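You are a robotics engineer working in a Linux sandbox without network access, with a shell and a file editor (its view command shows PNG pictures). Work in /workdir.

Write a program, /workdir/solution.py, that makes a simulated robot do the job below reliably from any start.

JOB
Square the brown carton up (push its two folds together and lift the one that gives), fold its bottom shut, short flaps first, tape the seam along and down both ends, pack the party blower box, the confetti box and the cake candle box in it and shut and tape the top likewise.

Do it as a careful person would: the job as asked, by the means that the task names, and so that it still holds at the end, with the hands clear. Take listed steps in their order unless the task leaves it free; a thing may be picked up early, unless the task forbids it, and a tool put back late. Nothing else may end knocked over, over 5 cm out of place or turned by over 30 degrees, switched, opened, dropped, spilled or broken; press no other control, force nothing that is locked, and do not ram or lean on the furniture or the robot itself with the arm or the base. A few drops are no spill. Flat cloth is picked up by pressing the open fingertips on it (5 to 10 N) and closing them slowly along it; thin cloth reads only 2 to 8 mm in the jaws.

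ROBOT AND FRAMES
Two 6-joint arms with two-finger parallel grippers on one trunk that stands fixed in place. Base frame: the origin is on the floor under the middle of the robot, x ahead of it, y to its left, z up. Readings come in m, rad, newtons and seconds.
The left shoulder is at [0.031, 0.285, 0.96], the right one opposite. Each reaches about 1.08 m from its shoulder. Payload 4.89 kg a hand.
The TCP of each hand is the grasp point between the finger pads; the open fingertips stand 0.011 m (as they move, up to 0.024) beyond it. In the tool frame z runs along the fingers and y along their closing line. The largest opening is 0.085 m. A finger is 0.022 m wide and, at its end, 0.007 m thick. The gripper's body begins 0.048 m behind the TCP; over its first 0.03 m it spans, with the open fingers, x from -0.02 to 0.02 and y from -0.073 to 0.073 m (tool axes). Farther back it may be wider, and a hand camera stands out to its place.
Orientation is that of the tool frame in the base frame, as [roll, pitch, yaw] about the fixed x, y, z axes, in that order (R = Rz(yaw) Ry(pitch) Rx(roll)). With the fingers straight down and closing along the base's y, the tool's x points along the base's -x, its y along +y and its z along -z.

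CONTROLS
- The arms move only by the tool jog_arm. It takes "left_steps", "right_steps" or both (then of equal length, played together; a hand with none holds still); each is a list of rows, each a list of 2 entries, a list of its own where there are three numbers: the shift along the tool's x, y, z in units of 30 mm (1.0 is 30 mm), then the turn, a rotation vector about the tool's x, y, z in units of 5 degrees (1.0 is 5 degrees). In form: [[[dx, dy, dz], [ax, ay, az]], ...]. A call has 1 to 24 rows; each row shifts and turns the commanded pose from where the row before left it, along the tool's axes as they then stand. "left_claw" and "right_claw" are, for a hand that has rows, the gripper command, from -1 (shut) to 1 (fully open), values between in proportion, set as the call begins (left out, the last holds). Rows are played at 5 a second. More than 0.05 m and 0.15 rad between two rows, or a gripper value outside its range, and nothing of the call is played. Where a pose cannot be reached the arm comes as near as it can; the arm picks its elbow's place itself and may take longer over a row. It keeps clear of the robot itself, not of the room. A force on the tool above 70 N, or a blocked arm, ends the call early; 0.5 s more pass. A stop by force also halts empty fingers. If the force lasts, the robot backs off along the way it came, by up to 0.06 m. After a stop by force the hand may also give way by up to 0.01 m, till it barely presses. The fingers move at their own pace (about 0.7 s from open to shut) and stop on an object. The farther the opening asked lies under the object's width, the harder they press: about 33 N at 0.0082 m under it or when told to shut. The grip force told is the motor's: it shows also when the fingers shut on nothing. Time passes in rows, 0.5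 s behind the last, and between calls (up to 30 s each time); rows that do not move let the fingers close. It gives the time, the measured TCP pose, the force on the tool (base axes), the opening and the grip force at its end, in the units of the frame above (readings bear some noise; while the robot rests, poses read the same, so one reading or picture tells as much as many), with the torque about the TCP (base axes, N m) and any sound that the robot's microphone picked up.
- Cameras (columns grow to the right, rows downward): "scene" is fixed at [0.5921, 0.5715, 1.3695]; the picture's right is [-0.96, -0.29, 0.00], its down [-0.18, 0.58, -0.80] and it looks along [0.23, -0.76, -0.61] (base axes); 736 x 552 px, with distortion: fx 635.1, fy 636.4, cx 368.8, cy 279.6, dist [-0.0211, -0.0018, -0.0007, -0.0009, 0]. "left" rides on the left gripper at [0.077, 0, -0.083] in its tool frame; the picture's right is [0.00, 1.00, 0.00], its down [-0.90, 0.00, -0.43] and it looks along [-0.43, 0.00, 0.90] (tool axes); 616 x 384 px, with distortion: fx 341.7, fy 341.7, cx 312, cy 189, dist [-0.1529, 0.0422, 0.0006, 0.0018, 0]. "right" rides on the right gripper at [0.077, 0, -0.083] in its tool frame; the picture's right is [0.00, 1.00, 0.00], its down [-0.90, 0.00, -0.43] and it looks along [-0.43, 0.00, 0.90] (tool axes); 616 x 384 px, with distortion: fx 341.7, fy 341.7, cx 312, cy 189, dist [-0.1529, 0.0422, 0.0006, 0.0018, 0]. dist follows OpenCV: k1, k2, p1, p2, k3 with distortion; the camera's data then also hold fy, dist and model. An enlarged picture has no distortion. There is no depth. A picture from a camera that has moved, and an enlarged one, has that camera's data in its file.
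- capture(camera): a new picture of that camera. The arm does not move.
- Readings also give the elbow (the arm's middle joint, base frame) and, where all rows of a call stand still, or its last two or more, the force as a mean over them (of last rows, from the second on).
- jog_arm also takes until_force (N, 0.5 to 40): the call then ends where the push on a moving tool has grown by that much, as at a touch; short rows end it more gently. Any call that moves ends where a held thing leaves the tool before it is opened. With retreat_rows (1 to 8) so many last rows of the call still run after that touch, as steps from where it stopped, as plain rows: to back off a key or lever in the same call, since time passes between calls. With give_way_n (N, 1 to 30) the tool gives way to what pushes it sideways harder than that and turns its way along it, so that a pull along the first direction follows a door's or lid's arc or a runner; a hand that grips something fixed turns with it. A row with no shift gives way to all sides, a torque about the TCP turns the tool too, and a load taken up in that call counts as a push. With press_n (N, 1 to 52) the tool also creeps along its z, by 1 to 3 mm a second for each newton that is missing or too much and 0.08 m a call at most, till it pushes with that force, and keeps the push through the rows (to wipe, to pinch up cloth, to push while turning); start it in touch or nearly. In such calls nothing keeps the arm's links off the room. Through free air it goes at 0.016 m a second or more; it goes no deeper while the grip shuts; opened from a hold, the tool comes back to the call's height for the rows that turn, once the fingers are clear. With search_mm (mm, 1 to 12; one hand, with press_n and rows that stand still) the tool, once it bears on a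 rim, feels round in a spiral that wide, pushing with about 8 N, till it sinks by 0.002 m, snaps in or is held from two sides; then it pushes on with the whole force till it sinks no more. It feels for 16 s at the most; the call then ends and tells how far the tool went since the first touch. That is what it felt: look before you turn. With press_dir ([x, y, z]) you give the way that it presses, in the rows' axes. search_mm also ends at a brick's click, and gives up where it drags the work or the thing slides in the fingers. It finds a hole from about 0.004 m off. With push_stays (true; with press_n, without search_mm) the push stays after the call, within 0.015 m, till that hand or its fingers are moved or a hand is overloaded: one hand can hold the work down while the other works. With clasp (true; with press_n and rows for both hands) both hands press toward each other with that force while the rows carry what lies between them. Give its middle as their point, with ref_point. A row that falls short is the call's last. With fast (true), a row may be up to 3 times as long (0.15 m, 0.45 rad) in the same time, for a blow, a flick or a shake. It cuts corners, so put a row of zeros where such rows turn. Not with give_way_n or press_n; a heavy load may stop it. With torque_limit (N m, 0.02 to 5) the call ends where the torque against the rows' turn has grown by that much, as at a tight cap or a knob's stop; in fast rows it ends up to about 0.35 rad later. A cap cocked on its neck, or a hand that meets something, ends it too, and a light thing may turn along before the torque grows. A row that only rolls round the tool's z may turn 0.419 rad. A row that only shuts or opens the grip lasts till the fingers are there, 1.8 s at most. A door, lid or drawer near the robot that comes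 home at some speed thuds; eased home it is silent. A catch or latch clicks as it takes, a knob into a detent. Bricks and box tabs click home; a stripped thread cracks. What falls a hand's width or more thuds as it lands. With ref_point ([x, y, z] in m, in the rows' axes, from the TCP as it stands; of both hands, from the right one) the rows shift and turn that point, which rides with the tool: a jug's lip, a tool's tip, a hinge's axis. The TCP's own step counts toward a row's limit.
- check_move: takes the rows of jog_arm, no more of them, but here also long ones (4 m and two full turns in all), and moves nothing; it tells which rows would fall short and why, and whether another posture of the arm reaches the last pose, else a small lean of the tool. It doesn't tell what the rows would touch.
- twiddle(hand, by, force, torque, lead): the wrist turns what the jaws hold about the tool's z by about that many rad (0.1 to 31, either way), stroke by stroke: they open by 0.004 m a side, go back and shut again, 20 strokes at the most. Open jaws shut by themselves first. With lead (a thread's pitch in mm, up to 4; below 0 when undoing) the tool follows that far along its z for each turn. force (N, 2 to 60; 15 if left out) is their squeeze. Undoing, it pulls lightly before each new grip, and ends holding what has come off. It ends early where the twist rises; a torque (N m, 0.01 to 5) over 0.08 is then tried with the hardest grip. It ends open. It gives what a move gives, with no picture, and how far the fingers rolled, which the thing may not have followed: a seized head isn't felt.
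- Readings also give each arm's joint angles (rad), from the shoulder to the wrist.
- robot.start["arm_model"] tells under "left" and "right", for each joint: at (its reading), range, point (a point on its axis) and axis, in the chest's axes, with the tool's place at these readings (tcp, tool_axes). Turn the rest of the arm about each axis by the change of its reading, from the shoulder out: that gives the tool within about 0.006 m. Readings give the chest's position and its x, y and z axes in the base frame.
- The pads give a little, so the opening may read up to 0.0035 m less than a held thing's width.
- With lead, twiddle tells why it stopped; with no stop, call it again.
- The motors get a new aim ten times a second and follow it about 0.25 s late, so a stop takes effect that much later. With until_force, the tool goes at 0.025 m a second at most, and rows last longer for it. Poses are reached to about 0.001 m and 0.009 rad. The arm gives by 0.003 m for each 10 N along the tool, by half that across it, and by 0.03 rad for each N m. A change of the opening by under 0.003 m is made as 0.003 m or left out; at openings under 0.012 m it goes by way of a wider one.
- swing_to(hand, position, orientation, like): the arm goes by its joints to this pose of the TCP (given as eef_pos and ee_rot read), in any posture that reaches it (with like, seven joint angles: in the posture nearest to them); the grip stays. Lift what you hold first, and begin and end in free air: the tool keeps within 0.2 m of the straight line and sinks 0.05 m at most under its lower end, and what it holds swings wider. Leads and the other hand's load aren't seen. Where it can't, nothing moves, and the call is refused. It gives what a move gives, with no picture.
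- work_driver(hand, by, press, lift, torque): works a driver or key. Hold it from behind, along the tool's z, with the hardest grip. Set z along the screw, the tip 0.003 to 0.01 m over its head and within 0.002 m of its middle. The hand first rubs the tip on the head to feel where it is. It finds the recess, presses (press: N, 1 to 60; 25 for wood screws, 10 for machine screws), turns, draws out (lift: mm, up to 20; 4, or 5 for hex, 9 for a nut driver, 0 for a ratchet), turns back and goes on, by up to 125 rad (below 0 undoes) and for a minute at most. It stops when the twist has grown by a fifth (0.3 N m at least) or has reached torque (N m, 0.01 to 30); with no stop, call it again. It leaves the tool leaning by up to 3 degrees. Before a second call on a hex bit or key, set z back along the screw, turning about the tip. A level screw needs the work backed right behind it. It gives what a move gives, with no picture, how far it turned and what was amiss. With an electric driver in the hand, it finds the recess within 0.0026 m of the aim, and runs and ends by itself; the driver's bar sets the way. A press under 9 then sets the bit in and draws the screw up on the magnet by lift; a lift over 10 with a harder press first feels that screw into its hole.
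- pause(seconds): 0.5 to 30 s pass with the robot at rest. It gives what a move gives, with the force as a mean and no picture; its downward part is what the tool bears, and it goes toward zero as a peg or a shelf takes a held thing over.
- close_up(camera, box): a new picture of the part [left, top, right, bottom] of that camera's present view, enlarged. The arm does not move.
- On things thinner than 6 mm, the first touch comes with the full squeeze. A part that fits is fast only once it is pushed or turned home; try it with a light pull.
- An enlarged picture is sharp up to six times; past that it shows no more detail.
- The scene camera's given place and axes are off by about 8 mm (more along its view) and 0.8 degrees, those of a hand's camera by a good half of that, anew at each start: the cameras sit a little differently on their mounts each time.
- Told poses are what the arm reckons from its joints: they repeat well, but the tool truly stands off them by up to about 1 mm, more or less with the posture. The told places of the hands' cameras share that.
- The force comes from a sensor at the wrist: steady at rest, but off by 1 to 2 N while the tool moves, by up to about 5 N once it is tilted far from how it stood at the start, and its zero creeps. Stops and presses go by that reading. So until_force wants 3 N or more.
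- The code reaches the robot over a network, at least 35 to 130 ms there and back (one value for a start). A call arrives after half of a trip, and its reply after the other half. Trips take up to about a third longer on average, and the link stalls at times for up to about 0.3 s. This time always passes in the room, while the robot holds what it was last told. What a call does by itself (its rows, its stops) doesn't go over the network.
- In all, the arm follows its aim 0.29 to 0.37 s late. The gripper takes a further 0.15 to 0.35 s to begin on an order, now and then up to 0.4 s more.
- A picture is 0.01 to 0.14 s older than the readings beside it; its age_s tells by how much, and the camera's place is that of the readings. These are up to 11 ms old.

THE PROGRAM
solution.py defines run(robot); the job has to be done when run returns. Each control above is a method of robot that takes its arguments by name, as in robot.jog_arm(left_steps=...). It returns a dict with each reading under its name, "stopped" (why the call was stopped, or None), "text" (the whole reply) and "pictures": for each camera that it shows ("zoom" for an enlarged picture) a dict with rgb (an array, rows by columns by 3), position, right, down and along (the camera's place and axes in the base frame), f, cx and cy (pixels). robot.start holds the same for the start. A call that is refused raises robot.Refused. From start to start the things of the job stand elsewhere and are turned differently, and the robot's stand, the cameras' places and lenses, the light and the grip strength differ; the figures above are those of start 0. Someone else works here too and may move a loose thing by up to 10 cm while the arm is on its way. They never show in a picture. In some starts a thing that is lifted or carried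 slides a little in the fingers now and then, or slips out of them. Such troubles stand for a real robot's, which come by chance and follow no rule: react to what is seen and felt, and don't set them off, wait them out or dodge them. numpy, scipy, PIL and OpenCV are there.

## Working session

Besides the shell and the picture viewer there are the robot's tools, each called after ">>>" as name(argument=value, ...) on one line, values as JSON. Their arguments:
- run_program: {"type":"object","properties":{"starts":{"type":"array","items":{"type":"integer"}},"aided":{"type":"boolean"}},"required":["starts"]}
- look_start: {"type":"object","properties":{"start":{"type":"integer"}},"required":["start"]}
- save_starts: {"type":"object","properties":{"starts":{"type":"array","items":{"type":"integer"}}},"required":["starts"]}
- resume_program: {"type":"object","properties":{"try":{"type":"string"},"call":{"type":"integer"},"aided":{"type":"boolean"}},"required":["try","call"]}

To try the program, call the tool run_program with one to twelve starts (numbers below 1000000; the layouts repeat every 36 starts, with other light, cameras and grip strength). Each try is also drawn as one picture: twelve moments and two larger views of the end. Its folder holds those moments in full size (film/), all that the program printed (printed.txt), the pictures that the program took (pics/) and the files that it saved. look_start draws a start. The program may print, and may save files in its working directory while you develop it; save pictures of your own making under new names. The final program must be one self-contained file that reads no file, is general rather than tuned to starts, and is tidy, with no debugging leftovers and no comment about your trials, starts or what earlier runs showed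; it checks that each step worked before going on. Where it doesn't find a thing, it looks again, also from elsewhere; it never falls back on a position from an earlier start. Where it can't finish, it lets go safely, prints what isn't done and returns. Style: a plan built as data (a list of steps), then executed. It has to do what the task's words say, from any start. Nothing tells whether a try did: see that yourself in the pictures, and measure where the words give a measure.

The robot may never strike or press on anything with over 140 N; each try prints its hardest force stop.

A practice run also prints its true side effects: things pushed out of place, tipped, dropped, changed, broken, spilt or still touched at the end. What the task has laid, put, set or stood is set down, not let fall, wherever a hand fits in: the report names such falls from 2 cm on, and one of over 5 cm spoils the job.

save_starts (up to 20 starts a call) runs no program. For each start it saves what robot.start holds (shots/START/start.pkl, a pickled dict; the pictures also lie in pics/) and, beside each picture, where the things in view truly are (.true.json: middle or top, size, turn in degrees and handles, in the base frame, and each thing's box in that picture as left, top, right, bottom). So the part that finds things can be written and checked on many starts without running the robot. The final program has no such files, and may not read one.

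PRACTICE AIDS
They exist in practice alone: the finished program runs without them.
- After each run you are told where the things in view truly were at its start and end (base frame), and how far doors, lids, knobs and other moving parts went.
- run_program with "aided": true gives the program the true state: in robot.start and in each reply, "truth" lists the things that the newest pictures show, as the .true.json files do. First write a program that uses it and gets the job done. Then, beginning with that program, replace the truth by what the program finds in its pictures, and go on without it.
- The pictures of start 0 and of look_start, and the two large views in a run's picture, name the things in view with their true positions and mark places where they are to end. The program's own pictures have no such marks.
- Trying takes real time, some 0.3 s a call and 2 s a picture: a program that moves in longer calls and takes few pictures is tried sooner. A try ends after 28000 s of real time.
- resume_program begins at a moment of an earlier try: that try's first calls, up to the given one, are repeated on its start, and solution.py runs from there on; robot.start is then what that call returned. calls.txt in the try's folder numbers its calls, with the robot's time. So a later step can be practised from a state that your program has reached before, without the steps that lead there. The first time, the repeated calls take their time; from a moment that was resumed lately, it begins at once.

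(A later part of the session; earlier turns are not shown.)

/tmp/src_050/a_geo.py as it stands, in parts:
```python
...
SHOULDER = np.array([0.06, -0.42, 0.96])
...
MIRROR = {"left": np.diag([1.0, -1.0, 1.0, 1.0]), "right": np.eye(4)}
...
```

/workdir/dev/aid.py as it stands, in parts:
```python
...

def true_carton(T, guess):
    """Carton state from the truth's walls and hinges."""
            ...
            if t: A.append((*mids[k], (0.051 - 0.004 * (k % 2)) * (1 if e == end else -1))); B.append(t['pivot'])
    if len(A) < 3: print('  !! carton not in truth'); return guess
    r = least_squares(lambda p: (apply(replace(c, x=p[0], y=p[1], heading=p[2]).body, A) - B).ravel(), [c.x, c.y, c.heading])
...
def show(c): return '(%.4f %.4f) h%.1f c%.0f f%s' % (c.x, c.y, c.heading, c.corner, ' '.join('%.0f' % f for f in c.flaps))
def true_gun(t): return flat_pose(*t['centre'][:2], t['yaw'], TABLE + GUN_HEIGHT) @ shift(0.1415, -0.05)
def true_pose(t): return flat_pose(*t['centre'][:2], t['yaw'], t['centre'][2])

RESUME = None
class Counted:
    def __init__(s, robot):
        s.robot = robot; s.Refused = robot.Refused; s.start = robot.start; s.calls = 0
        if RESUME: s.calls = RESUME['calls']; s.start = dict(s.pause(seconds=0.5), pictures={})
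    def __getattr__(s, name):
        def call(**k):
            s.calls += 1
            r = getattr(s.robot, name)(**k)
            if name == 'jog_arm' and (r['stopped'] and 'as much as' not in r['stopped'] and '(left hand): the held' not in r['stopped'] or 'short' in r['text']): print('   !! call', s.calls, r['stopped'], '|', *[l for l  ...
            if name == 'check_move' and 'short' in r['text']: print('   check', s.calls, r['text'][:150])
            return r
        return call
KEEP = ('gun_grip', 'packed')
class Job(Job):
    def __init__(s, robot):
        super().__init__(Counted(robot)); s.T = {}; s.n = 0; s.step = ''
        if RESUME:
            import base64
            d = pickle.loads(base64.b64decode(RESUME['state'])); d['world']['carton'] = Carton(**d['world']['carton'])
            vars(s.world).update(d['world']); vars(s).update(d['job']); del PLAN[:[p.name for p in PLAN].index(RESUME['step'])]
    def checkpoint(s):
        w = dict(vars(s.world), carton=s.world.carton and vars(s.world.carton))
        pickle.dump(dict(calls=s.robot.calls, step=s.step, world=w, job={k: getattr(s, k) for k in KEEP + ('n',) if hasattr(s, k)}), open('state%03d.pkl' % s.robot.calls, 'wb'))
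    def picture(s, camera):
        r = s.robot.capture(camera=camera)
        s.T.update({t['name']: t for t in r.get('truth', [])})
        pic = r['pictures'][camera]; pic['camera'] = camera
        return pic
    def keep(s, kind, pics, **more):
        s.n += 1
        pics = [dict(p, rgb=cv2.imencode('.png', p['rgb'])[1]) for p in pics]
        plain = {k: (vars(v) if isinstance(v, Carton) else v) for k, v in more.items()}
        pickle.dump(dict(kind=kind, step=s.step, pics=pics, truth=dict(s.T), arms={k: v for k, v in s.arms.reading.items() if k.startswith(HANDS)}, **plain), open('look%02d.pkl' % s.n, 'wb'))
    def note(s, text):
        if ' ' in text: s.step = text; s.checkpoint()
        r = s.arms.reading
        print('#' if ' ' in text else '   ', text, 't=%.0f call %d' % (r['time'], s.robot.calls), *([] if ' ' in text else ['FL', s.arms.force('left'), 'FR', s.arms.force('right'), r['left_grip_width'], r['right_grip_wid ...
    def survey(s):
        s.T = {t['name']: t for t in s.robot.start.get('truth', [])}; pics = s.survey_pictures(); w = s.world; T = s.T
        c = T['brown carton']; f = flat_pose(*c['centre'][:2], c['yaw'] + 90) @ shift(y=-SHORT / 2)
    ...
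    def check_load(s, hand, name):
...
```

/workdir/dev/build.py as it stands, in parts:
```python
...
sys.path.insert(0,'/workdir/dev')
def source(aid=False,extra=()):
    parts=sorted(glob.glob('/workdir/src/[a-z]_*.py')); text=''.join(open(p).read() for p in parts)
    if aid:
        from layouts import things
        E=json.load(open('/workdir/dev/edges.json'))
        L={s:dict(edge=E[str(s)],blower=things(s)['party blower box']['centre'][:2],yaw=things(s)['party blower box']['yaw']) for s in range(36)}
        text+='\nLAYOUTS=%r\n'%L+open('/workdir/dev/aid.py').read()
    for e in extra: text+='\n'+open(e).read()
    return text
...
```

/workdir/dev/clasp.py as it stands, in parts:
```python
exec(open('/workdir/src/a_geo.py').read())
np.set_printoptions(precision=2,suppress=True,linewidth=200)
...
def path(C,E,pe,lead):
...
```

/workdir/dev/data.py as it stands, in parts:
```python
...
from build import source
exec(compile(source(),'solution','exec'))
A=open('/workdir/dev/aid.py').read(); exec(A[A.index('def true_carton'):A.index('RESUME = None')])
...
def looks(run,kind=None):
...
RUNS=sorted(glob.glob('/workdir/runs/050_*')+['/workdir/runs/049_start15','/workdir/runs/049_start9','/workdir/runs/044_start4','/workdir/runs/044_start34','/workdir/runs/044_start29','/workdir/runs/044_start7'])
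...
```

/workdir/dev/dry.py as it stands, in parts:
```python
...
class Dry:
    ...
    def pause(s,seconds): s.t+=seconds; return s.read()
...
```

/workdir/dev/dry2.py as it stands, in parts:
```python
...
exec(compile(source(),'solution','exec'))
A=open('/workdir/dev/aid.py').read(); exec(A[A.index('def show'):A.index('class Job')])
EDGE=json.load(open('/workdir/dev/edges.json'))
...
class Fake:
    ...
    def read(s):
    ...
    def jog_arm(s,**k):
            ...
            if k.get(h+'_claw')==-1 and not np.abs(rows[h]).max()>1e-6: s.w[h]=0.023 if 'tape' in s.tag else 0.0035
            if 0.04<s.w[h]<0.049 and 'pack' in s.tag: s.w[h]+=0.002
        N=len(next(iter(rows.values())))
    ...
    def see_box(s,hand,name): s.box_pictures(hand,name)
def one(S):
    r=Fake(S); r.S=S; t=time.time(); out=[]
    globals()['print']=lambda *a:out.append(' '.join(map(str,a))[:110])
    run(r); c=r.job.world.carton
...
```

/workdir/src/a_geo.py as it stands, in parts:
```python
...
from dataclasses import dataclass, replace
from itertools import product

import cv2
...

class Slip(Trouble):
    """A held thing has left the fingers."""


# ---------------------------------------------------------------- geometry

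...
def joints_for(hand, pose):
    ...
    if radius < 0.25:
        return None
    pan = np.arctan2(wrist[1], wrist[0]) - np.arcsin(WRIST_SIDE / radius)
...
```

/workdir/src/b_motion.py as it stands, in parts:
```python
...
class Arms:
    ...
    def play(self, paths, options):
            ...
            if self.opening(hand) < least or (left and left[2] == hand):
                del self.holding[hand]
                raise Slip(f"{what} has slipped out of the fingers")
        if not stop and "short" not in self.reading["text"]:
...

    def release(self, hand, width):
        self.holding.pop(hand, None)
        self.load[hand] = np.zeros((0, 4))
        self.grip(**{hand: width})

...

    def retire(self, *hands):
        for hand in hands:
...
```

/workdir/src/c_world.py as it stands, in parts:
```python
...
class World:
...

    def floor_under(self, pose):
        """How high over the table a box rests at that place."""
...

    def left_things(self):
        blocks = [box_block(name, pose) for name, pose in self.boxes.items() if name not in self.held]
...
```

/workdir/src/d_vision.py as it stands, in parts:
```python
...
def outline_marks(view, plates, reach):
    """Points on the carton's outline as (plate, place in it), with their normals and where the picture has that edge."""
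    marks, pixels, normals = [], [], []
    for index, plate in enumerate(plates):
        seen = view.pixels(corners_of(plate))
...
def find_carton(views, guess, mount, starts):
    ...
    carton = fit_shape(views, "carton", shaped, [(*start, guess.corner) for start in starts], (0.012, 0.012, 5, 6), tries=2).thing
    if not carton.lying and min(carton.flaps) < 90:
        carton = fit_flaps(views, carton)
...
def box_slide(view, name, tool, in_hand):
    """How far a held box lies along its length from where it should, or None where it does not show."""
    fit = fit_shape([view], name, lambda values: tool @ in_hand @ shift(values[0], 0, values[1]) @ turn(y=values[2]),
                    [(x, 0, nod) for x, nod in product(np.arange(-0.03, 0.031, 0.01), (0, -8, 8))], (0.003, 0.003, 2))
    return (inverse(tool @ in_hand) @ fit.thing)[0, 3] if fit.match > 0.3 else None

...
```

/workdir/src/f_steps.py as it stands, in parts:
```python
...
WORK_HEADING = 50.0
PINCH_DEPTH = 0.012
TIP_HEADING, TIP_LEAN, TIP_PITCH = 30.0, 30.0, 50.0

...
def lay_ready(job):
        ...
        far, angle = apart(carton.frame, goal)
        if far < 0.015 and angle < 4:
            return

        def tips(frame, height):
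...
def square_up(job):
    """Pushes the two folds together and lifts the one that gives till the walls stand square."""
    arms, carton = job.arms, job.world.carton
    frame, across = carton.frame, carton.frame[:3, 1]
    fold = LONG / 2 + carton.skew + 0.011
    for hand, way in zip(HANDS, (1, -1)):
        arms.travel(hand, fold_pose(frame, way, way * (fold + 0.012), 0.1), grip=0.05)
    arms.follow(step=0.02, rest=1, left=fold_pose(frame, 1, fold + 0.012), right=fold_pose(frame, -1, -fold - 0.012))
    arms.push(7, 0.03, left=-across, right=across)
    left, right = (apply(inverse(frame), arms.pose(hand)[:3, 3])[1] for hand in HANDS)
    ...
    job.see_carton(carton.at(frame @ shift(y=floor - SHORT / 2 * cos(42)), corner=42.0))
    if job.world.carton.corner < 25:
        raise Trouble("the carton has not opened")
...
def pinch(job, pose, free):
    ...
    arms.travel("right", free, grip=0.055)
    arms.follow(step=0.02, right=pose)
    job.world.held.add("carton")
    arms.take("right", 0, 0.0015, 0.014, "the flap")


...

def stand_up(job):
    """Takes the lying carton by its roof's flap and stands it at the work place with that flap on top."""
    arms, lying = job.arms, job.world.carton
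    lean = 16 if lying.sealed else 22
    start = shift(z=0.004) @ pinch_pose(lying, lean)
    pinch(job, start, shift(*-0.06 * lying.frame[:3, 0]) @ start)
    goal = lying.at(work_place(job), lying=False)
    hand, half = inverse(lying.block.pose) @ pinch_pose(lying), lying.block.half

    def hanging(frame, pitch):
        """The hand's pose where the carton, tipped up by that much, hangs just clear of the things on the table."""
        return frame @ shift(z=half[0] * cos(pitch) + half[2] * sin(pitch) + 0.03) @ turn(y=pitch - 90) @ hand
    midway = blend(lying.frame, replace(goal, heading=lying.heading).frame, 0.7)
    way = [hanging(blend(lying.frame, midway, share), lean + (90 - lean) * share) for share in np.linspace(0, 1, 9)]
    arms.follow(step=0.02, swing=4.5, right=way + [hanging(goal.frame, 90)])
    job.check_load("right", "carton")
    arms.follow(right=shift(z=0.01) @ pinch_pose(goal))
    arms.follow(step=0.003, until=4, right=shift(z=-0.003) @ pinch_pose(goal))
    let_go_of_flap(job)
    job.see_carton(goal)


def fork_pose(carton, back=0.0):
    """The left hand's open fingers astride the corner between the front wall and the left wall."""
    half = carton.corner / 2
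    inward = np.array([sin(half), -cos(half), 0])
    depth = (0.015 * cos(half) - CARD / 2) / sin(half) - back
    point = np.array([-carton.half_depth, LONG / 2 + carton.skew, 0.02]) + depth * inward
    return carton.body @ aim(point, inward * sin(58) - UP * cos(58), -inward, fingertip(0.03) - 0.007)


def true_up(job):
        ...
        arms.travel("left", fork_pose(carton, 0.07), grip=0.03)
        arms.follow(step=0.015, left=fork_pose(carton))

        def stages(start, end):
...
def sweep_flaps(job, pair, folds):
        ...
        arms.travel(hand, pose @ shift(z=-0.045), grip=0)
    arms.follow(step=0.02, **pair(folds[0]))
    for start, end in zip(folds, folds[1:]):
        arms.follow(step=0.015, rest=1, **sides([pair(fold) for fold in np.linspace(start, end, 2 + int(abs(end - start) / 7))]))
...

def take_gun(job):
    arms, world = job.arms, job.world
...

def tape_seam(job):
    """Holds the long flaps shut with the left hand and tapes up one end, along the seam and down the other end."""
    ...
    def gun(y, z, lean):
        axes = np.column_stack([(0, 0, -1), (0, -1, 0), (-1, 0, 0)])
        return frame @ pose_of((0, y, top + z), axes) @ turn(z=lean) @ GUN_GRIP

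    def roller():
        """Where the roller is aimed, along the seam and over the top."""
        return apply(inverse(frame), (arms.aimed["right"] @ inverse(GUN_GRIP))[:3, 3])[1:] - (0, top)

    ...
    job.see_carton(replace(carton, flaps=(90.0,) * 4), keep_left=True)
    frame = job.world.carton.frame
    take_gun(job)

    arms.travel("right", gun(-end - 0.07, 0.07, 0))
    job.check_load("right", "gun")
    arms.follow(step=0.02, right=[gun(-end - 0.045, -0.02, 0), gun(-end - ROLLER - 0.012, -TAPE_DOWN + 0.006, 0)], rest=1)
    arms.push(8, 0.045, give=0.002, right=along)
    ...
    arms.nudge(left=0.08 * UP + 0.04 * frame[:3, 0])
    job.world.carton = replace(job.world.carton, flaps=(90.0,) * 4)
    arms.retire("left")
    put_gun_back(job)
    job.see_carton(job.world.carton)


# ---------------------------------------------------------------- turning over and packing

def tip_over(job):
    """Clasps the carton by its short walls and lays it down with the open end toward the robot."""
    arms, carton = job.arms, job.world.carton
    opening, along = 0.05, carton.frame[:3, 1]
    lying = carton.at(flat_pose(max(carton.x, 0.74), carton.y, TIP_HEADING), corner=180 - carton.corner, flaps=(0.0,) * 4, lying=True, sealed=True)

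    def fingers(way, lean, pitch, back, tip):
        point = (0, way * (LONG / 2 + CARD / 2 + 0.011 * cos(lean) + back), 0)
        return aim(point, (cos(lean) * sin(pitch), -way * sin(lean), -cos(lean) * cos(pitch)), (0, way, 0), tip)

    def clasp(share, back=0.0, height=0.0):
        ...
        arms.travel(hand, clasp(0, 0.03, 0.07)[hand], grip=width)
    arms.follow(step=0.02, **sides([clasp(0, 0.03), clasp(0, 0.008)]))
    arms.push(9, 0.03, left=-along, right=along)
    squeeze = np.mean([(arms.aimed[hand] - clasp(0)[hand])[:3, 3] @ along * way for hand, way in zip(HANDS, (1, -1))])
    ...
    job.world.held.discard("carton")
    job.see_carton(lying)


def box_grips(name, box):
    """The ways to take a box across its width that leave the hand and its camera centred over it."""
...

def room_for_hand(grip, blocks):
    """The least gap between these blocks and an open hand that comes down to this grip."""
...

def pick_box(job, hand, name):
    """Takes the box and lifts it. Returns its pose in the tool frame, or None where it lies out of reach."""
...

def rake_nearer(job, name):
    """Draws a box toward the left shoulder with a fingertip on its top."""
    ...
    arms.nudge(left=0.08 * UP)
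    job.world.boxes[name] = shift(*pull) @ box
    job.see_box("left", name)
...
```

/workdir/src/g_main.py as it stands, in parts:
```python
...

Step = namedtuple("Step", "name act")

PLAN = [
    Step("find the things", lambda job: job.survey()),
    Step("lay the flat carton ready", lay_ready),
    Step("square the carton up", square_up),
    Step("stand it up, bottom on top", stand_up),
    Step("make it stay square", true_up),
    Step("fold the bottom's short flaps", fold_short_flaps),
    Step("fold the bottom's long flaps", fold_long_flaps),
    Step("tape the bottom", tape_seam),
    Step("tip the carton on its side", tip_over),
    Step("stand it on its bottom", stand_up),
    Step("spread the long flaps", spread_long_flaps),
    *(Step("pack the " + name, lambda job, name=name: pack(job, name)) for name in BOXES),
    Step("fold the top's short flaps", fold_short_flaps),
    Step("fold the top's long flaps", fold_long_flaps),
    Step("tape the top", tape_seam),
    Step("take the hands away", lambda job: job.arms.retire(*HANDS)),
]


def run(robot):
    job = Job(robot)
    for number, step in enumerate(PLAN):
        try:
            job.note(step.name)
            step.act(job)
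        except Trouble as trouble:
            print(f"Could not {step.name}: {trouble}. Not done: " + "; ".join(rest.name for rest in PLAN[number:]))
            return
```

```bash
cd /workdir; export OMP_NUM_THREADS=1 OPENBLAS_NUM_THREADS=1; cat > dev/ed.py <<'E'
def edit(p,*pairs):
    s=open(p).read()
    for a,b in pairs:
        assert s.count(a)==1,(p,a,s.count(a)); s=s.replace(a,b)
    open(p,'w').write(s)
def between(p,a,b,new):
    s=open(p).read(); i=s.index(a); j=s.index(b,i) if b else len(s); open(p,'w').write(s[:i]+new+s[j:])
E
python3 - <<'E'
import sys; sys.path.insert(0,'dev')
from ed import *
edit('src/d_vision.py',("min(carton.flaps) < 90:","min(carton.flaps) < 80:"),
('''from where it should, or None where it does not show."""''','''from where it was gripped."""'''),
("if fit.match > 0.3 else None","if fit.match > 0.3 else 0.0"),
("    marks, pixels, normals = [], [], []\n","    marks, normals = [], []\n"))
edit('src/b_motion.py',('''    def retire(self, *hands):''','''    def back_off(self, hand):
        """Draws the hand back along its fingers and then up, till it is clear of the things."""
        way = [self.pose(hand)]
        for stride in [-0.02 * way[0][:3, 2]] * 2 + [0.03 * UP] * 8:
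            here, further = joints_for(hand, way[-1]), shift(*stride) @ way[-1]
            if here is None or self.gaps(hand, [here])[0] > 0.02 or joints_for(hand, further) is None:
                break
            way.append(further)
        self.follow(step=0.02, **{hand: way})

    def retire(self, *hands):'''))
p='src/f_steps.py'
edit(p,('''        if far < 0.015 and angle < 4:
            return
''','''        if carton.corner > OPENED or (far < 0.015 and angle < 4):
            return
'''),
("PINCH_DEPTH = 0.012\n","OPENED = 25.0\nPINCH_DEPTH = 0.012\n"),
('''    frame, across = carton.frame, carton.frame[:3, 1]
    fold = ''','''    if carton.corner > OPENED:
        return
    frame, across = carton.frame, carton.frame[:3, 1]
    fold = '''),
('''    arms.follow(step=0.02, rest=1, left=fold_pose(frame, 1, fold + 0.012), right=fold_pose(frame, -1, -fold - 0.012))
''','''    arms.approach(left=fold_pose(frame, 1, fold + 0.012), right=fold_pose(frame, -1, -fold - 0.012))
'''),
("    if job.world.carton.corner < 25:","    if job.world.carton.corner <= OPENED:"),
('''    arms.follow(step=0.02, right=pose)
    job.world.held.add("carton")
    arms.take("right", 0, 0.0015, 0.014, "the flap")
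''','''    arms.approach(right=pose)
    arms.take("right", 0, 0.0015, 0.014, "the flap")
    job.world.held.add("carton")
'''),
("        arms.follow(step=0.015, left=fork_pose(carton))\n","        arms.approach(left=fork_pose(carton))\n"),
("    arms.follow(step=0.02, **pair(folds[0]))\n","    arms.approach(**pair(folds[0]))\n"),
("    arms.follow(step=0.02, **sides([clasp(0, 0.03), clasp(0, 0.008)]))\n","    arms.approach(**sides([clasp(0, 0.03), clasp(0, 0.008)]))\n"),
('''    opening, along = 0.05, carton.frame[:3, 1]
''','''    if carton.lying:
        return
    opening, along = 0.05, carton.frame[:3, 1]
'''),
('''    job.world.held.add("carton")
    way = [clasp''','''    job.world.held.add("carton")
    job.world.other_states = [lying]
    way = [clasp'''),
('''    job.see_carton(lying)
''','''    job.see_carton(lying, carton)
    if not job.world.carton.lying:
        raise Trouble("the carton has not tipped over")
'''))
between(p,'def stand_up(job):','def fork_pose','''def stand_up(job):
    """Takes the carton by its back wall's flap, the roof's as it lies, and stands it at the work place with that flap on top."""
    arms, world, carton = job.arms, job.world, job.world.carton
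    goal = carton.at(work_place(job), lying=False)

    def stands_there():
        far, angle = apart(world.carton.frame, goal.frame)
        return not world.carton.lying and far < 0.035 and angle < 12
    if stands_there():
        return
    lean = (16 if carton.sealed else 22) * carton.lying
    start = shift(z=0.004 * carton.lying) @ pinch_pose(carton, lean)
    pinch(job, start, shift(*0.06 * carton.body[:3, 2]) @ start)
    world.other_states = [goal]
    hand, half = inverse(carton.block.pose) @ pinch_pose(carton), carton.block.half

    def hanging(frame, pitch):
        """The hand's pose where the carton, tipped up by that much, hangs just clear of the things on the table."""
        return frame @ shift(z=half[0] * cos(pitch) + half[2] * sin(pitch) + 0.03) @ turn(y=pitch - 90) @ hand
    midway, first = blend(carton.frame, replace(goal, heading=carton.heading).frame, 0.7), lean if carton.lying else 90
    way = [hanging(blend(carton.frame, midway, share), first + (90 - first) * share) for share in np.linspace(0, 1, 9)]
    arms.follow(step=0.02, swing=4.5, right=way + [hanging(goal.frame, 90)], rest=2)
    arms.follow(step=0.003, until=4, right=shift(z=-0.003) @ pinch_pose(goal))
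    let_go_of_flap(job)
    job.see_carton(goal, carton)
    if not stands_there():
        raise Trouble("the carton does not stand at the work place")


''')
between(p,'def take_gun(job):','def tape_seam','''def set_down(job, hand, name, grip, opening, height):
    """Lowers the held thing till it touches, with the hand at about that pose, lets go and lifts the hand by that height."""
    arms = job.arms
    arms.follow(**{hand: shift(z=height) @ grip})
    arms.approach(8, **{hand: shift(z=0.02) @ grip})
    arms.follow(step=0.003, until=4, **{hand: shift(z=-0.005) @ grip})
    arms.release(hand, opening)
    job.world.held.discard(name)
    arms.follow(step=0.02, **{hand: shift(z=height) @ grip})


def resting_at(frame, points):
    """That frame, raised or lowered till the lowest of these points of it touches the table."""
    return shift(z=TABLE - apply(frame, points)[:, 2].min()) @ frame


def grip_gun(job, in_gun, width):
    """Grips the gun's handle, with the hand at that pose in the gun's frame or twisted a little for its reach, and lifts it."""
    arms, world = job.arms, job.world
    nominal = world.gun @ in_gun

    def way(twist):
        grip = shift(*nominal[:3, 3]) @ turn(z=twist) @ pose_of(axes=nominal[:3, :3])
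        return [shift(z=height) @ grip for height in (0.14, 0.07, 0.0)]
    poses = next((way(twist) for twist in sorted(range(-14, 15), key=abs) if reaches("right", way(twist))), None)
    if poses is None:
        raise Trouble("the tape gun is out of reach")
    arms.travel("right", poses[0], grip=width + 0.038)
    arms.follow(right=poses[1])
    arms.approach(right=poses[2])
    arms.take("right", 0, width - 0.003, width + 0.006, "the tape gun's handle")
    world.held.add("gun")
    arms.load["right"] = np.column_stack([apply(inverse(in_gun), GUN_BALLS[:, :3]), GUN_BALLS[:, 3]])
    if world.gun_home is None:
        world.gun_home = poses[2] @ inverse(in_gun)
    return poses[0]


def turn_gun_flat(job):
    """Takes the gun that stands on its edge to its place and leans it over there till it settles on its side."""
    arms, world = job.arms, job.world
    if world.gun[2, 2] < -0.7:
        raise Trouble("the tape gun lies upside down")
    way = np.sign(world.gun[2, 1])
    in_gun = GUN_HOLD @ turn(x=-90 * way) @ turn(y=-30) @ turn(x=180)
    lifted = grip_gun(job, in_gun, 0.036)
    leaning = resting_at(world.gun_home @ shift(*GUN_MIDDLE) @ turn(x=48 * way) @ shift(*-GUN_MIDDLE), np.vstack(SOLIDS["gun"]))

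    def put_down():
        arms.travel("right", shift(z=0.1) @ leaning @ in_gun)
        set_down(job, "right", "gun", leaning @ in_gun, 0.08, 0.1)
    job.put_down = put_down
    arms.follow(step=0.02, right=lifted)
    put_down()
    job.survey()


def take_gun(job):
    arms, world = job.arms, job.world
    job.see_gun()
    if world.gun[2, 2] < 0.7:
        raise Trouble("the tape gun does not lie flat")
    lifted = grip_gun(job, GUN_GRIP, 0.022)

    def put_down():
        arms.travel("right", shift(z=0.14) @ world.gun_home @ GUN_GRIP)
        in_hand = job.gun_in_hand()
        set_down(job, "right", "gun", world.gun_home @ (GUN_GRIP if in_hand is None else inverse(in_hand)), 0.06, 0.12)
        world.gun = world.gun_home
    job.put_down = put_down
    job.gauge_gun()
    arms.follow(step=0.02, right=lifted)


def right_the_gun(job):
    if "gun" not in job.world.held and job.world.gun[2, 2] < 0.7:
        turn_gun_flat(job)
        if job.world.gun[2, 2] < 0.7:
            raise Trouble("the tape gun has not settled on its side")


def put_gun_back(job):
    world = job.world

    def is_back():
        far, angle = apart(world.gun @ shift(*GUN_MIDDLE), world.gun_home @ shift(*GUN_MIDDLE))
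        return "gun" not in world.held and far < 0.02 and angle < 10
    right_the_gun(job)
    if not is_back():
        if "gun" not in world.held:
            take_gun(job)
        job.put_down()
        job.see_gun()
    if not is_back():
        raise Trouble("the tape gun is not back in its place")
    world.gun_home = None


''')
edit(p,('''    arms, carton = job.arms, job.world.carton
    frame, top, end = carton.frame, carton.rim + CARD / 2, LONG / 2 + CARD / 2
    along = frame[:3, 1]
''','''    right_the_gun(job)
    arms, carton = job.arms, job.world.carton
    frame, top, end = carton.frame, carton.rim + CARD / 2, LONG / 2 + CARD / 2
    along, grip = frame[:3, 1], GUN_GRIP
'''),
("@ turn(z=lean) @ GUN_GRIP\n","@ turn(z=lean) @ grip\n"),
('''(arms.aimed["right"] @ inverse(GUN_GRIP))''','''(arms.aimed["right"] @ inverse(grip))'''),
('''    frame = job.world.carton.frame
    take_gun(job)

    arms.travel("right", gun(-end - 0.07, 0.07, 0))
    job.check_load("right", "gun")
''','''    if apart(frame, job.world.carton.frame)[0] > 0.015:
        raise Trouble("the carton has moved from under the hand")
    frame = job.world.carton.frame
    job.world.other_states = [replace(job.world.carton, flaps=carton.flaps)]
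    take_gun(job)

    arms.travel("right", gun(-end - 0.07, 0.07, 0))
    in_hand = job.gun_in_hand()
    if in_hand is None or apart(grip, inverse(in_hand))[1] > 7:
        raise Trouble("the tape gun has swivelled in the fingers")
    grip = inverse(in_hand)
'''),
('''    job.world.carton = replace(job.world.carton, flaps=(90.0,) * 4)
    arms.retire("left")
    put_gun_back(job)
    job.see_carton(job.world.carton)
''','''    arms.retire("left")


def check_tape(job):
    """Looks that the flaps stay shut and that the tape runs along the seam and down both ends."""
    views = job.see_carton(job.world.carton, *job.world.other_states)
    carton = job.world.carton
    if min(carton.flaps) < 80:
        raise Trouble("the flaps do not stay shut")
    job.arms.retire("right")
    for azimuth, elevation in ((90, 38), (125, 50)):
        views.append(job.look("left", apply(carton.frame, (0, 0.07, carton.rim - 0.02)), carton.heading + azimuth, elevation, 0.32))
        gaps = tape_gaps(views, carton)
        if not gaps:
            return
    raise Trouble("no tape shows on " + ", ".join(gaps))
'''))
between(p,'def box_grips(','def room_for_hand','''def box_grips(name, pose):
    """The ways to take a box across its width that leave the hand and its camera centred over it."""
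    box, _, width, height = as_it_lies(name, pose)
    return [box @ aim((end * ahead, 0, height / 2 - 0.016), (end * sin(lean), 0, -cos(lean)), (end, 0, 0), fingertip(width))
            for (lean, ahead), end in product(((0, -0.02), (11, 0.0), (21, 0.014)), (1, -1))]


''')
between(p,'def pick_box(','def rake_nearer','''def pick_box(job, hand, name, grip):
    """Takes the box with about that grip and lifts it. Returns its pose in the tool frame."""
    arms, world = job.arms, job.world
    height = 0.1 + 0.12 * world.in_carton(world.boxes[name])
    arms.travel(hand, shift(z=height) @ grip, grip=0.08)
    job.see_box(hand, name)
    box = world.boxes[name]
    grip = min(box_grips(name, box), key=lambda other: apart(grip, other)[1])
    _, length, width, _ = as_it_lies(name, box)
    arms.follow(step=0.02, **{hand: shift(z=height - 0.05) @ grip})
    arms.approach(6, **{hand: grip})
    arms.take(hand, width - 0.004, width - 0.0033, width + 0.004, "the " + name)
    world.held.add(name)
    in_hand = inverse(grip) @ box
    arms.load[hand] = balls(apply(in_hand, (0.025 - length / 2, 0, 0.005)), apply(in_hand, (length / 2 - 0.025, 0, 0.005)), 0.027, 3)
    job.put_down = lambda: set_box_down(job, hand, name, in_hand, box, height)
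    arms.follow(step=0.02, **{hand: shift(z=height) @ grip})
    return in_hand


def set_box_down(job, hand, name, in_hand, place, height, most_slide=np.inf):
    arms = job.arms
    arms.travel(hand, shift(z=height) @ place @ inverse(in_hand))
    slide = box_slide(job.view(hand), name, arms.pose(hand), in_hand)
    if abs(slide) > most_slide:
        raise Trouble(f"the {name} sits askew in the fingers")
    grip = place @ shift(-slide * (abs(slide) > 0.004)) @ inverse(in_hand)
    job.world.boxes[name] = place
    set_down(job, hand, name, grip, arms.opening(hand) + 0.017, height)


def relay_place(job, hand, name, in_hand, roll):
    """A free place on the table or the board where this hand can set the box, rolled by that much, and the right hand can take it."""
    world, half = job.world, np.array(BOXES[name]) / 2
    board = Block(world.board, np.array(BOARD) / 2)
    others = [box_block(other, pose) for other, pose in world.boxes.items() if other != name]
    around = others + world.carton.plates()
    rolled = shift(z=half[1] * sin(roll) + half[2] * (cos(roll) - 1)) @ turn(x=roll)
    best = (0.0, None)
    for x, y, heading in product(world.edge + np.arange(0.05, 0.3, 0.025), np.arange(-0.125, 0.2, 0.025), range(-180, 180, 30)):
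        on_table = Block(flat_pose(x, y, heading, TABLE + half[2]), half)
        outline = footprint(on_table)
        on_board = np.all(np.abs(apply(inverse(world.board), outline))[:, :2] < board.half[:2])
        place = shift(z=BOARD[2] * on_board) @ on_table.pose
        grip = place @ rolled @ inverse(in_hand)
        margin = 0.3 * (outline[:, 0].min() - world.edge - 0.015)
        if margin <= best[0] or not reaches(hand, [shift(z=0.1) @ grip, grip]):
            continue
        gaps = [gap_between(on_table, other) - 0.015 for other in others + [board] * (not on_board)]
        margin = min(gaps + [margin, 0.1 * (joints_for(hand, shift(z=0.1) @ grip)[2] - 0.3)])
        if margin > best[0] and room_for_hand(grip, around) - 0.003 > best[0]:
            margin = min(margin, room_for_hand(grip, around) - 0.003, best_grip(job, "right", name, place)[1])
            if margin > best[0]:
                best = (margin, place @ rolled)
    if best[1] is None:
        raise Trouble(f"there is no place to set the {name} down")
    return best[1]


''')
between(p,'    job.world.boxes[name] = shift(*pull) @ box',None,'''    job.survey()


def lies_packed(world, name):
    """Whether the box lies flat on the stack in the middle of the carton, where the short flaps swing clear of it."""
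    box = inverse(world.carton.frame) @ world.boxes[name]
    return box[2, 2] > 0.7 and abs(box[0, 3]) < 0.022 and abs(box[1, 3]) + abs(box[1, 0]) * BOXES[name][0] / 2 < 0.012


def pack(job, name):
    """Sets a box on the stack in the carton. The left hand passes it on where the right one cannot get at it."""
    arms, world = job.arms, job.world
    for _ in range(7):
        if lies_packed(world, name):
            world.packed.append(name)
            del world.boxes[name]
            job.see_carton(world.carton)
            return
        grips = [(hand, best_grip(job, hand, name, world.boxes[name])[0]) for hand in ("right", "left")]
        hand, grip = next((pair for pair in grips if pair[1] is not None), grips[1])
        arms.retire(other_than(hand))
        if grip is None:
            rake_nearer(job, name)
            continue
        in_hand = pick_box(job, hand, name, grip)
        if world.boxes[name][2, 2] < 0.7:
            set_box_down(job, hand, name, in_hand, relay_place(job, hand, name, in_hand, 45), 0.1)
            job.survey()
        elif hand == "left":
            set_box_down(job, hand, name, in_hand, relay_place(job, hand, name, in_hand, 0), 0.1)
        else:
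            place = world.carton.frame @ shift(z=world.stack + BOXES[name][2] / 2) @ turn(z=180 * (in_hand[0, 0] > 0))
            set_box_down(job, hand, name, in_hand, place, 0.205 - world.stack, most_slide=0.012)
            job.see_box(hand, name)
    raise Trouble(f"the {name} does not come to lie in the carton")


def let_go(job):
    """Sets down what the hands still hold and takes them away."""
    arms, world = job.arms, job.world
    arms.forget_aims()
    if "carton" in world.held and arms.holding:
        arms.follow(step=0.003, until=4, right=shift(z=-0.04) @ arms.aimed["right"])
        arms.release("right", 0.05)
    if not arms.holding:
        world.held.clear()
    for hand in HANDS:
        arms.back_off(hand)
    for hand in list(arms.holding):
        arms.retire(other_than(hand))
        job.put_down()
    arms.retire(*HANDS)
''')
edit('src/b_motion.py',('''                del self.holding[hand]
                raise Slip(''','''                self.drop(hand)
                raise Trouble('''),
('''    def release(self, hand, width):
        self.holding.pop(hand, None)
        self.load[hand] = np.zeros((0, 4))
''','''    def drop(self, hand):
        self.holding.pop(hand, None)
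        self.load[hand] = np.zeros((0, 4))

    def release(self, hand, width):
        self.drop(hand)
'''))
s=open('src/b_motion.py').read().replace('def drop(','def note_empty(').replace('self.drop(','self.note_empty('); open('src/b_motion.py','w').write(s)
edit('src/a_geo.py',('''

class Slip(Trouble):
    """A held thing has left the fingers."""
''',''))
between('src/c_world.py','    def floor_under(','    def left_things','''    def in_carton(self, pose):
        return self.carton.sealed and bool(np.all(np.abs(apply(inverse(self.carton.frame), pose[:3, 3])[:2]) < (SHORT / 2, LONG / 2)))

    def floor_under(self, pose):
        """How high over the table a box rests at that place."""
        if self.in_carton(pose):
            return self.stack if abs(apply(inverse(self.carton.frame), pose[:3, 3])[1]) < 0.035 else CARD
        return BOARD[2] * np.all(np.abs(apply(inverse(self.board), pose[:3, 3])[:2]) < np.array(BOARD[:2]) / 2)

''')
between('src/g_main.py','Step = namedtuple',None,'''# After a setback the robot lets go, looks at everything afresh and goes on from so many steps back.
Step = namedtuple("Step", "name act back", defaults=[0])
MOST_SETBACKS = 5


def shutting(end):
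    return [Step(f"fold the {end}'s short flaps", fold_short_flaps),
            Step(f"fold the {end}'s long flaps", fold_long_flaps),
            Step(f"tape the {end}", tape_seam),
            Step(f"put the tape gun back after the {end}", put_gun_back),
            Step(f"check the {end}'s tape", check_tape, back=2)]


PLAN = [
    Step("lay the flat carton ready", lay_ready),
    Step("square the carton up", square_up, back=1),
    Step("stand it up, bottom on top", stand_up),
    Step("make it stay square", true_up, back=1),
    *shutting("bottom"),
    Step("tip the carton on its side", tip_over),
    Step("stand it on its bottom", stand_up),
    Step("spread the long flaps", spread_long_flaps),
    *(Step("pack the " + name, partial(pack, name=name)) for name in BOXES),
    *shutting("top"),
    Step("take the hands away", lambda job: job.arms.retire(*HANDS)),
]


def make_safe(job):
    """Returns whether the hands could be emptied and taken away."""
    for _ in range(3):
        try:
            let_go(job)
            return True
        except Trouble as trouble:
            print(f"While letting go: {trouble}.")
    return False


def run(robot):
    job, number, setbacks, unsure = Job(robot), 0, Counter(), True
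    while number < len(PLAN):
        step = PLAN[number]
        try:
            if unsure:
                job.survey()
            job.note(step.name)
            step.act(job)
            number, unsure = number + 1, False
        except Trouble as trouble:
            print(f"Setback while trying to {step.name}: {trouble}.")
            setbacks[step.name] += 1
            if not make_safe(job) or setbacks[step.name] > MOST_SETBACKS:
                print("Not done: " + "; ".join(rest.name for rest in PLAN[number:]) + ".")
                return
            number, unsure = number - step.back, True
    print("The carton is packed and taped.")
''')
edit('src/a_geo.py',("from itertools import product\n","from functools import partial\nfrom itertools import product\n"))
E
cat > dev/aid.py.new <<'E'


# ================================================================ dev only: logging against the truth
import builtins, pickle, time
np.set_printoptions(precision=1, suppress=True, linewidth=200)
_log = open('log.txt', 'w')
def print(*a):
    _log.write(' '.join(str(x) for x in a) + '\n'); _log.flush()
    if str(a[0]).startswith(('Setb', 'Not', 'While', 'The')): builtins.print(*a)

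E
python3 - <<'E'
s=open('/workdir/dev/aid.py').read(); new=open('/workdir/dev/aid.py.new').read()
new+=s[s.index('def true_carton'):s.index('RESUME = None')].replace("print('  !! carton not in truth'); return guess","return None")
new+='''RESUME = None
class Counted:
    def __init__(s, robot):
        s.robot = robot; s.Refused = robot.Refused; s.start = robot.start; s.calls = 0; s.pics = []; s.T = {}
        if RESUME: s.calls = RESUME['calls']; s.start = dict(s.pause(seconds=0.5), pictures={})
    def __getattr__(s, name):
        def call(**k):
            s.calls += 1
            r = getattr(s.robot, name)(**k)
            if name == 'jog_arm' and (r['stopped'] and 'as much as' not in r['stopped'] and '(left hand): the held' not in r['stopped'] or 'short' in r['text']): print('   !! call', s.calls, r['stopped'], '|', *[l for l in r['text'].split('\\n') if 'short' in l][:1])
            if name == 'check_move' and 'short' in r['text']: print('   check', s.calls, r['text'][:100])
            if name == 'capture':
                s.T.update({t['name']: t for t in r.get('truth', [])}); p = r['pictures'][k['camera']]
                s.pics.append(dict(p, camera=k['camera'], rgb=cv2.imencode('.png', p['rgb'])[1]))
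            return r
        return call
def perr(a, t, per=180):
    if t is None: return 'no truth'
    d = inverse(true_gun(t) if 'gun' in t['name'] else true_pose(t)) @ a
    return np.r_[1000 * d[:3, 3], wrap(heading_of(d), per)], 'tilt %s up %.1f' % (t['tilt'], a[2, 2]) if t['tilt'] or a[2, 2] < 0.9 else ''
def plain(v): return vars(v) if isinstance(v, Carton) else [plain(x) for x in v] if isinstance(v, list) else v
def logged(kind):
    def deco(f):
        def g(s, *a, **k):
            R = s.robot; R.pics = []; R.T = {}; before = {n: plain(copy(v)) for n, v in vars(s.world).items()}; mounts = {h: tuple(m) for h, m in s.mounts.items()}
            try: return f(s, *a, **k)
            finally:
                s.n += 1
                pickle.dump(dict(kind=kind, step=s.step, args=[plain(x) for x in a], pics=R.pics, truth=dict(R.T), before=before, mounts=mounts, gauge=s.gauge, after={n: plain(v) for n, v in vars(s.world).items()}, arms={k: v for k, v in s.arms.reading.items() if k.startswith(HANDS)}), open('look%02d.pkl' % s.n, 'wb'))
        return g
    return deco
class Job(Job):
    def __init__(s, robot):
        super().__init__(Counted(robot)); s.n = 0; s.step = ''
        if RESUME:
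            import base64
            d = pickle.loads(base64.b64decode(RESUME['state'])); w = d['world']; w['carton'] = Carton(**w['carton']); w['other_states'] = [Carton(**c) for c in w.get('other_states', [])]
            vars(s.world).update(w); s.n = d['job']['n']; s.mounts = {h: Mount(*m) for h, m in d['job'].get('mounts', s.mounts).items()}
            s.world.packed = d['job'].get('packed', s.world.packed); del PLAN[:[p.name for p in PLAN].index(RESUME['step'])]; s.skip = RESUME.get('skip', True)
    def note(s, text):
        s.step = text
        pickle.dump(dict(calls=s.robot.calls, step=text, world={n: plain(v) for n, v in vars(s.world).items()}, job=dict(n=s.n, mounts={h: tuple(m) for h, m in s.mounts.items()})), open('state%03d.pkl' % s.robot.calls, 'wb'))
        print('#', text, 't=%.0f call %d' % (s.arms.reading['time'], s.robot.calls))
    def note_carton(s, views, states, starts=()):
        global _shares; _shares = []
        ok = super().note_carton(views, states, starts); c = s.world.carton; t = c and true_carton(s.robot.T, c)
        print('  carton', c and show(c), 'L' * bool(c and c.lying), 'shares', ' '.join('%.2f' % x for x in _shares), 'moved', c and np.round(1000 * apply(inverse(states[0].frame), c.frame[:3, 3])[:2]), *(['err', np.r_[1000 * apply(inverse(t.frame), c.frame[:3, 3])[:2], c.heading - t.heading, c.corner - t.corner, np.subtract(c.flaps, t.flaps)].round()] if t else []))
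        return ok
    @logged('survey')
    def survey(s):
        if getattr(s, 'skip', False): s.skip = False; return
        super().survey(); w = s.world; T = s.robot.T
        print('  survey edge %.3f' % w.edge, 'gun', *perr(w.gun, T.get('red tape gun'), 360), *[x for n, b in w.boxes.items() for x in (n[:5], *perr(b, T.get(n)))])
    @logged('carton')
    def see_carton(s, *a, **k): return super().see_carton(*a, **k)
    @logged('gun')
    def see_gun(s): super().see_gun(); print('  gun', *perr(s.world.gun, s.robot.T.get('red tape gun'), 360), 'match %.2f' % _fit.match)
    @logged('box')
    def see_box(s, hand, name):
        super().see_box(hand, name); b = inverse(s.world.carton.frame) @ s.world.boxes[name]
        print('  box', hand, name, *perr(s.world.boxes[name], s.robot.T.get(name)), 'match %.2f' % _fit.match, *(['in carton', np.r_[1000 * b[:2, 3], wrap(heading_of(b), 180)]] if s.world.in_carton(s.world.boxes[name]) else []))
    @logged('gauge')
    def gauge_gun(s): super().gauge_gun(); print('  gauge front %.1f' % (1000 * (s.gauge[-1] - HANDLE_FRONT)))
    @logged('held')
    def gun_in_hand(s): return super().gun_in_hand()
def spy(name, after):
    f = globals()[name]
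    def g(*a, **k): r = f(*a, **k); after(r, *a); return r
    globals()[name] = g
_shares = []
spy('find_carton', lambda r, *a: _shares.append(r[2]))
spy('find_resting', lambda r, v, name, *a: (globals().update(_fit=r), r.match < 0.3 and print('   low match', name, '%.2f' % r.match)))
spy('box_slide', lambda r, *a: print('   slide %.1f' % (1000 * r)))
spy('tape_gaps', lambda r, *a: r and print('   gaps', r))
spy('slid_gun', lambda r, *a: print('   gun slid', 1000 * (GUN_GRIP @ r[0])[:3, 3], '%.1f deg miss %.2f' % (turn_between(np.eye(4), GUN_GRIP @ r[0])[1], 1000 * r[1])))
_take = Arms.take
def _t(s, hand, *a):
    _take(s, hand, *a); print('   take', a[-1], s.opening(hand), s.reading[hand + '_gripper_force'], s.force(hand))
Arms.take = _t
'''
open('/workdir/dev/aid.py','w').write(new)
s=open('/workdir/dev/build.py').read()
a=s.index("        from layouts"); b=s.index("    for e in extra")
s=s[:a]+"        text+=open('/workdir/dev/aid.py').read()\n    else: text=text.replace('            job.note(step.name)\\n','')\n"+s[b:]
open('/workdir/dev/build.py','w').write(s)
E
rm dev/aid.py.new; python3 dev/build.py; python3 -m pyflakes solution.py 2>&1 | head
```

```text
1692 lines
python3.13: No module named pyflakes
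```

```bash
cd /workdir; export OMP_NUM_THREADS=1 OPENBLAS_NUM_THREADS=1; python3 - <<'E'
import sys; sys.path.insert(0,'dev')
from ed import *
edit('dev/build.py',("def source(aid=False,extra=()):","def source(aid=False,extra=(),notes=False):"),("    else: text=","    elif not notes: text="))
edit('dev/dry2.py',("exec(compile(source(),","exec(compile(source(notes=True),"),("A[A.index('def show'):A.index('class Job')]","A[A.index('def show'):A.index('RESUME = None')]"))
between('dev/dry2.py',"class Job(Job):","def one(S)",'''class V:
    def remounted(s,e): return s
def box_slide(*a): return 0
def tape_gaps(*a): return []
class Job(Job):
    def __init__(s,robot): super().__init__(robot); robot.job=s
    def note(s,text): s.robot.tag=text
    def view(s,hand): s.robot.pics+=1; return V()
    def find_things(s,left,right):
        w=s.world; T=layout(s.robot.S); b=T['party blower box']
        if w.carton: return
        c=T.get('brown carton',dict(centre=[.85,-.2],yaw=-90)); f=flat_pose(*c['centre'][:2],c['yaw']+90)@shift(y=-SHORT/2)
        w.carton=Carton(f[0,3],f[1,3],heading_of(f)); w.edge=EDGE[str(s.robot.S)]
        w.gun=true_gun(T.get('red tape gun',dict(centre=[w.edge+.21,f[1,3]-.33],yaw=0)))
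        w.board=true_pose(T.get('order board',dict(centre=[*b['centre'][:2],.745],yaw=b['yaw']+2))); w.boxes={n:true_pose(T[n]) for n in BOXES}
    def note_carton(s,views,states,starts=()): s.world.other_states=[]; return True
    def see_gun(s): s.look("right", apply(s.world.gun, (-0.185, 0.04, 0)), 180, 76, 0.38)
    def see_box(s,hand,name): s.view(hand)
    def gauge_gun(s): s.view('right')
    def gun_in_hand(s): s.view('right'); return inverse(GUN_GRIP)
_rake=rake_nearer
def rake_nearer(job,name):
    _rake(job,name); b=job.world.boxes[name]; d=(b[:3,3]-apply(MIRROR['left'],SHOULDER))*(1,1,0); job.world.boxes[name]=shift(*-unit(d)*min(0.09,np.linalg.norm(d)-0.885))@b
''')
edit('dev/dry2.py',("if 0.04<s.w[h]<0.049 and","if 0.04<s.w[h]<0.049 and k.get(h+'_claw') is not None and"),("lambda *a:out.append(' '.join(map(str,a))[:110])","lambda *a:'is packed' in a[0] or out.append(' '.join(map(str,a))[:110])"))
E
cat > /tmp/v4.py <<'E'
import sys; sys.path.insert(0,'/workdir/dev')
from data import *
from multiprocessing import Pool
_fr=find_resting; M=[]
import data
def fr(v,n,*a): r=_fr(v,n,*a); M.append(r.match); return r
data.find_resting=fr
def one(r):
    j=Job.__new__(Job); j.world=World(); j.mounts=dict.fromkeys(HANDS,TOLD_MOUNT); out=[]; n=0
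    for d in looks(r,('survey','carton')):
        V={h:[View(p).remounted(j.mounts[h].error) for p in d['pics'] if p['camera']==h] for h in HANDS}; T=d['truth']; t0=time.time()
        if d['kind']=='survey':
            M.clear(); m=j.find_things(V['left'],V['right']); w=j.world
            out.append('%s %s edge %.3f %.1fs'%(r[-12:],m,w.edge,time.time()-t0)+str(np.round(M[:5],2))+(str([round(1000*apart(b,true_pose(T[k]))[0]) for k,b in w.boxes.items()]) if not m else ''))
        elif 'tape' in d['step'] or 'long fl' in d['step'] and 'fold' in d['step']:
            j.note_carton(V['right'],[d['guess']]); g=tape_gaps(V['right'],j.world.carton); out.append(' %s:%d%s'%(d['step'][:4],len(g),g if 1<len(g)<7 else ''))
    return ''.join(out)
if __name__=='__main__':
    for l in Pool(2).imap(one,RUNS): print(l)
E
time python3 /tmp/v4.py
```

```text
/044_start29 None edge 0.678 4.3s[0.64 0.51 0.75 0.73 0.67][3, 3, 2]
/044_start34 None edge 0.628 4.3s[0.57 0.41 0.33 0.64 0.61][4, 4, 3]
s/044_start4 party blower box edge 0.575 3.4s[0.46 0.08 0.51 0.57]
s/044_start7 None edge 0.580 4.3s[0.53 0.46 0.61 0.62 0.63][3, 5, 5] fold:7 tape:7
/049_start15 None edge 0.678 4.3s[0.84 0.45 0.58 0.76 0.56][4, 5, 5] fold:7 tape:7 tape:2['the left end', 'the right end'] fold:7 tape:7 tape:2['the left end', 'the right end']
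s/049_start9 None edge 0.580 4.2s[0.66 0.47 0.62 0.63 0.62][2, 4, 2] fold:7 tape:7
050_start106 party blower box edge 0.628 3.7s[0.46 0.19 0.34 0.66] fold:7 tape:7 tape:2['the left end', 'the right end'] fold:7 tape:7 tape:2['the left end', 'the right end']
050_start132 None edge 0.578 4.4s[0.76 0.45 0.62 0.74 0.63][2, 2, 2] fold:7 tape:7 tape:2['the left end', 'the right end']
050_start151 None edge 0.580 4.6s[0.53 0.38 0.32 0.4  0.61][8, 6, 7] fold:7 tape:7 tape:2['the left end', 'the right end'] fold:7 tape:7 tape:2['the left end', 'the right end']
050_start184 None edge 0.580 4.3s[0.5  0.48 0.49 0.7  0.65][2, 3, 1] fold:7 tape:7 tape:2['the left end', 'the right end'] fold:7 tape:7 tape:2['the left end', 'the right end']
050_start229 None edge 0.580 4.5s[0.44 0.51 0.73 0.71 0.57][1, 2, 2] fold:7 tape:7
/050_start65 None edge 0.675 4.5s[0.69 0.78 0.7  0.73 0.67][3, 2, 2] fold:7 tape:7
/050_start71 None edge 0.580 4.7s[0.61 0.52 0.63 0.74 0.7 ][4, 4, 4] fold:7 tape:7 tape:2['the left end', 'the right end'] fold:7 tape:7 tape:2['the left end', 'the right end']
/050_start95 None edge 0.628 4.4s[0.71 0.46 0.67 0.69 0.64][4, 4, 4] fold:7 tape:7 tape:2['the left end', 'the right end']
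real	0m46.011s
user	1m27.642s
sys	0m0.615s
```

```bash
cd /workdir; export OMP_NUM_THREADS=1 OPENBLAS_NUM_THREADS=1; time python3 dev/dry2.py 2>&1 | cut -c1-260
```

```text
 0 t=739 chk 7 calls 257 pics 64 cpu 5 C(0.72 -0.20) 
 1 t=805 chk 5 calls 288 pics 68 cpu 8 C(0.70 -0.20) 
 2 t=770 chk 7 calls 271 pics 66 cpu 6 C(0.72 -0.20) 
 3 t=801 chk 7 calls 286 pics 68 cpu 8 C(0.70 -0.20) 
 4 t=799 chk 5 calls 289 pics 68 cpu 7 C(0.70 -0.20) 
 5 t=858 chk 5 calls 308 pics 70 cpu 8 C(0.78 -0.20) 
 6 t=737 chk 9 calls 257 pics 64 cpu 5 C(0.70 -0.20) pack the party blower box: relb 0.346
 7 t=738 chk 8 calls 257 pics 64 cpu 5 C(0.70 -0.25) stand it up, bottom on top: rstand 0.026
 8 t=819 chk 7 calls 290 pics 68 cpu 7 C(0.78 -0.23) 
 9 t=742 chk 7 calls 257 pics 64 cpu 5 C(0.70 -0.25) 
10 t=763 chk 7 calls 263 pics 64 cpu 5 C(0.70 -0.20) 
11 t=763 chk 7 calls 263 pics 64 cpu 5 C(0.70 -0.20) 
12 t=798 chk 5 calls 286 pics 68 cpu 8 C(0.70 -0.20) pack the party blower box: relb 0.330
13 t=809 chk 5 calls 289 pics 68 cpu 9 C(0.70 -0.20) 
14 t=734 chk 7 calls 257 pics 64 cpu 5 C(0.70 -0.20) 
15 t=890 chk 5 calls 319 pics 77 cpu 8 C(0.78 -0.20) 
16 t=771 chk 5 calls 273 pics 66 cpu 6 C(0.70 -0.20) 
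17 t=824 chk 5 calls 299 pics 70 cpu 12 C(0.70 -0.20) 
18 t=746 chk 7 calls 260 pics 64 cpu 5 C(0.72 -0.20) 
19 t=802 chk 5 calls 287 pics 68 cpu 9 C(0.70 -0.20) 
20 t=735 chk 7 calls 259 pics 64 cpu 5 C(0.70 -0.20) 
21 t=743 chk 7 calls 258 pics 64 cpu 5 C(0.70 -0.20) 
22 t=766 chk 7 calls 271 pics 66 cpu 6 C(0.72 -0.20) 
23 t=807 chk 7 calls 287 pics 68 cpu 7 C(0.72 -0.20) 
24 t=819 chk 7 calls 288 pics 68 cpu 7 C(0.70 -0.20) 
25 t=737 chk 8 calls 257 pics 64 cpu 5 C(0.70 -0.22) 
26 t=789 chk 7 calls 277 pics 66 cpu 7 C(0.70 -0.20) 
27 t=789 chk 5 calls 276 pics 66 cpu 7 C(0.70 -0.20) 
28 t=773 chk 7 calls 273 pics 66 cpu 6 C(0.70 -0.20) 
29 t=808 chk 7 calls 279 pics 71 cpu 5 C(0.78 -0.20) 
30 t=802 chk 5 calls 288 pics 68 cpu 7 C(0.72 -0.20) 
31 t=738 chk 8 calls 257 pics 64 cpu 5 C(0.70 -0.23) 
32 t=744 chk 8 calls 257 pics 64 cpu 5 C(0.70 -0.23) 
33 t=844 chk 5 calls 304 pics 70 cpu 12 C(0.72 -0.20) pack the cake candle box: lelb 0.344
34 t=786 chk 5 calls 286 pics 68 cpu 7 C(0.72 -0.20) square the carton up: rgun 0.000
35 t=741 chk 8 calls 259 pics 64 cpu 5 C(0.70 -0.24) stand it up, bottom on top: rstand 0.028
real	2m0.920s
user	3m52.954s
sys	0m1.633s
```

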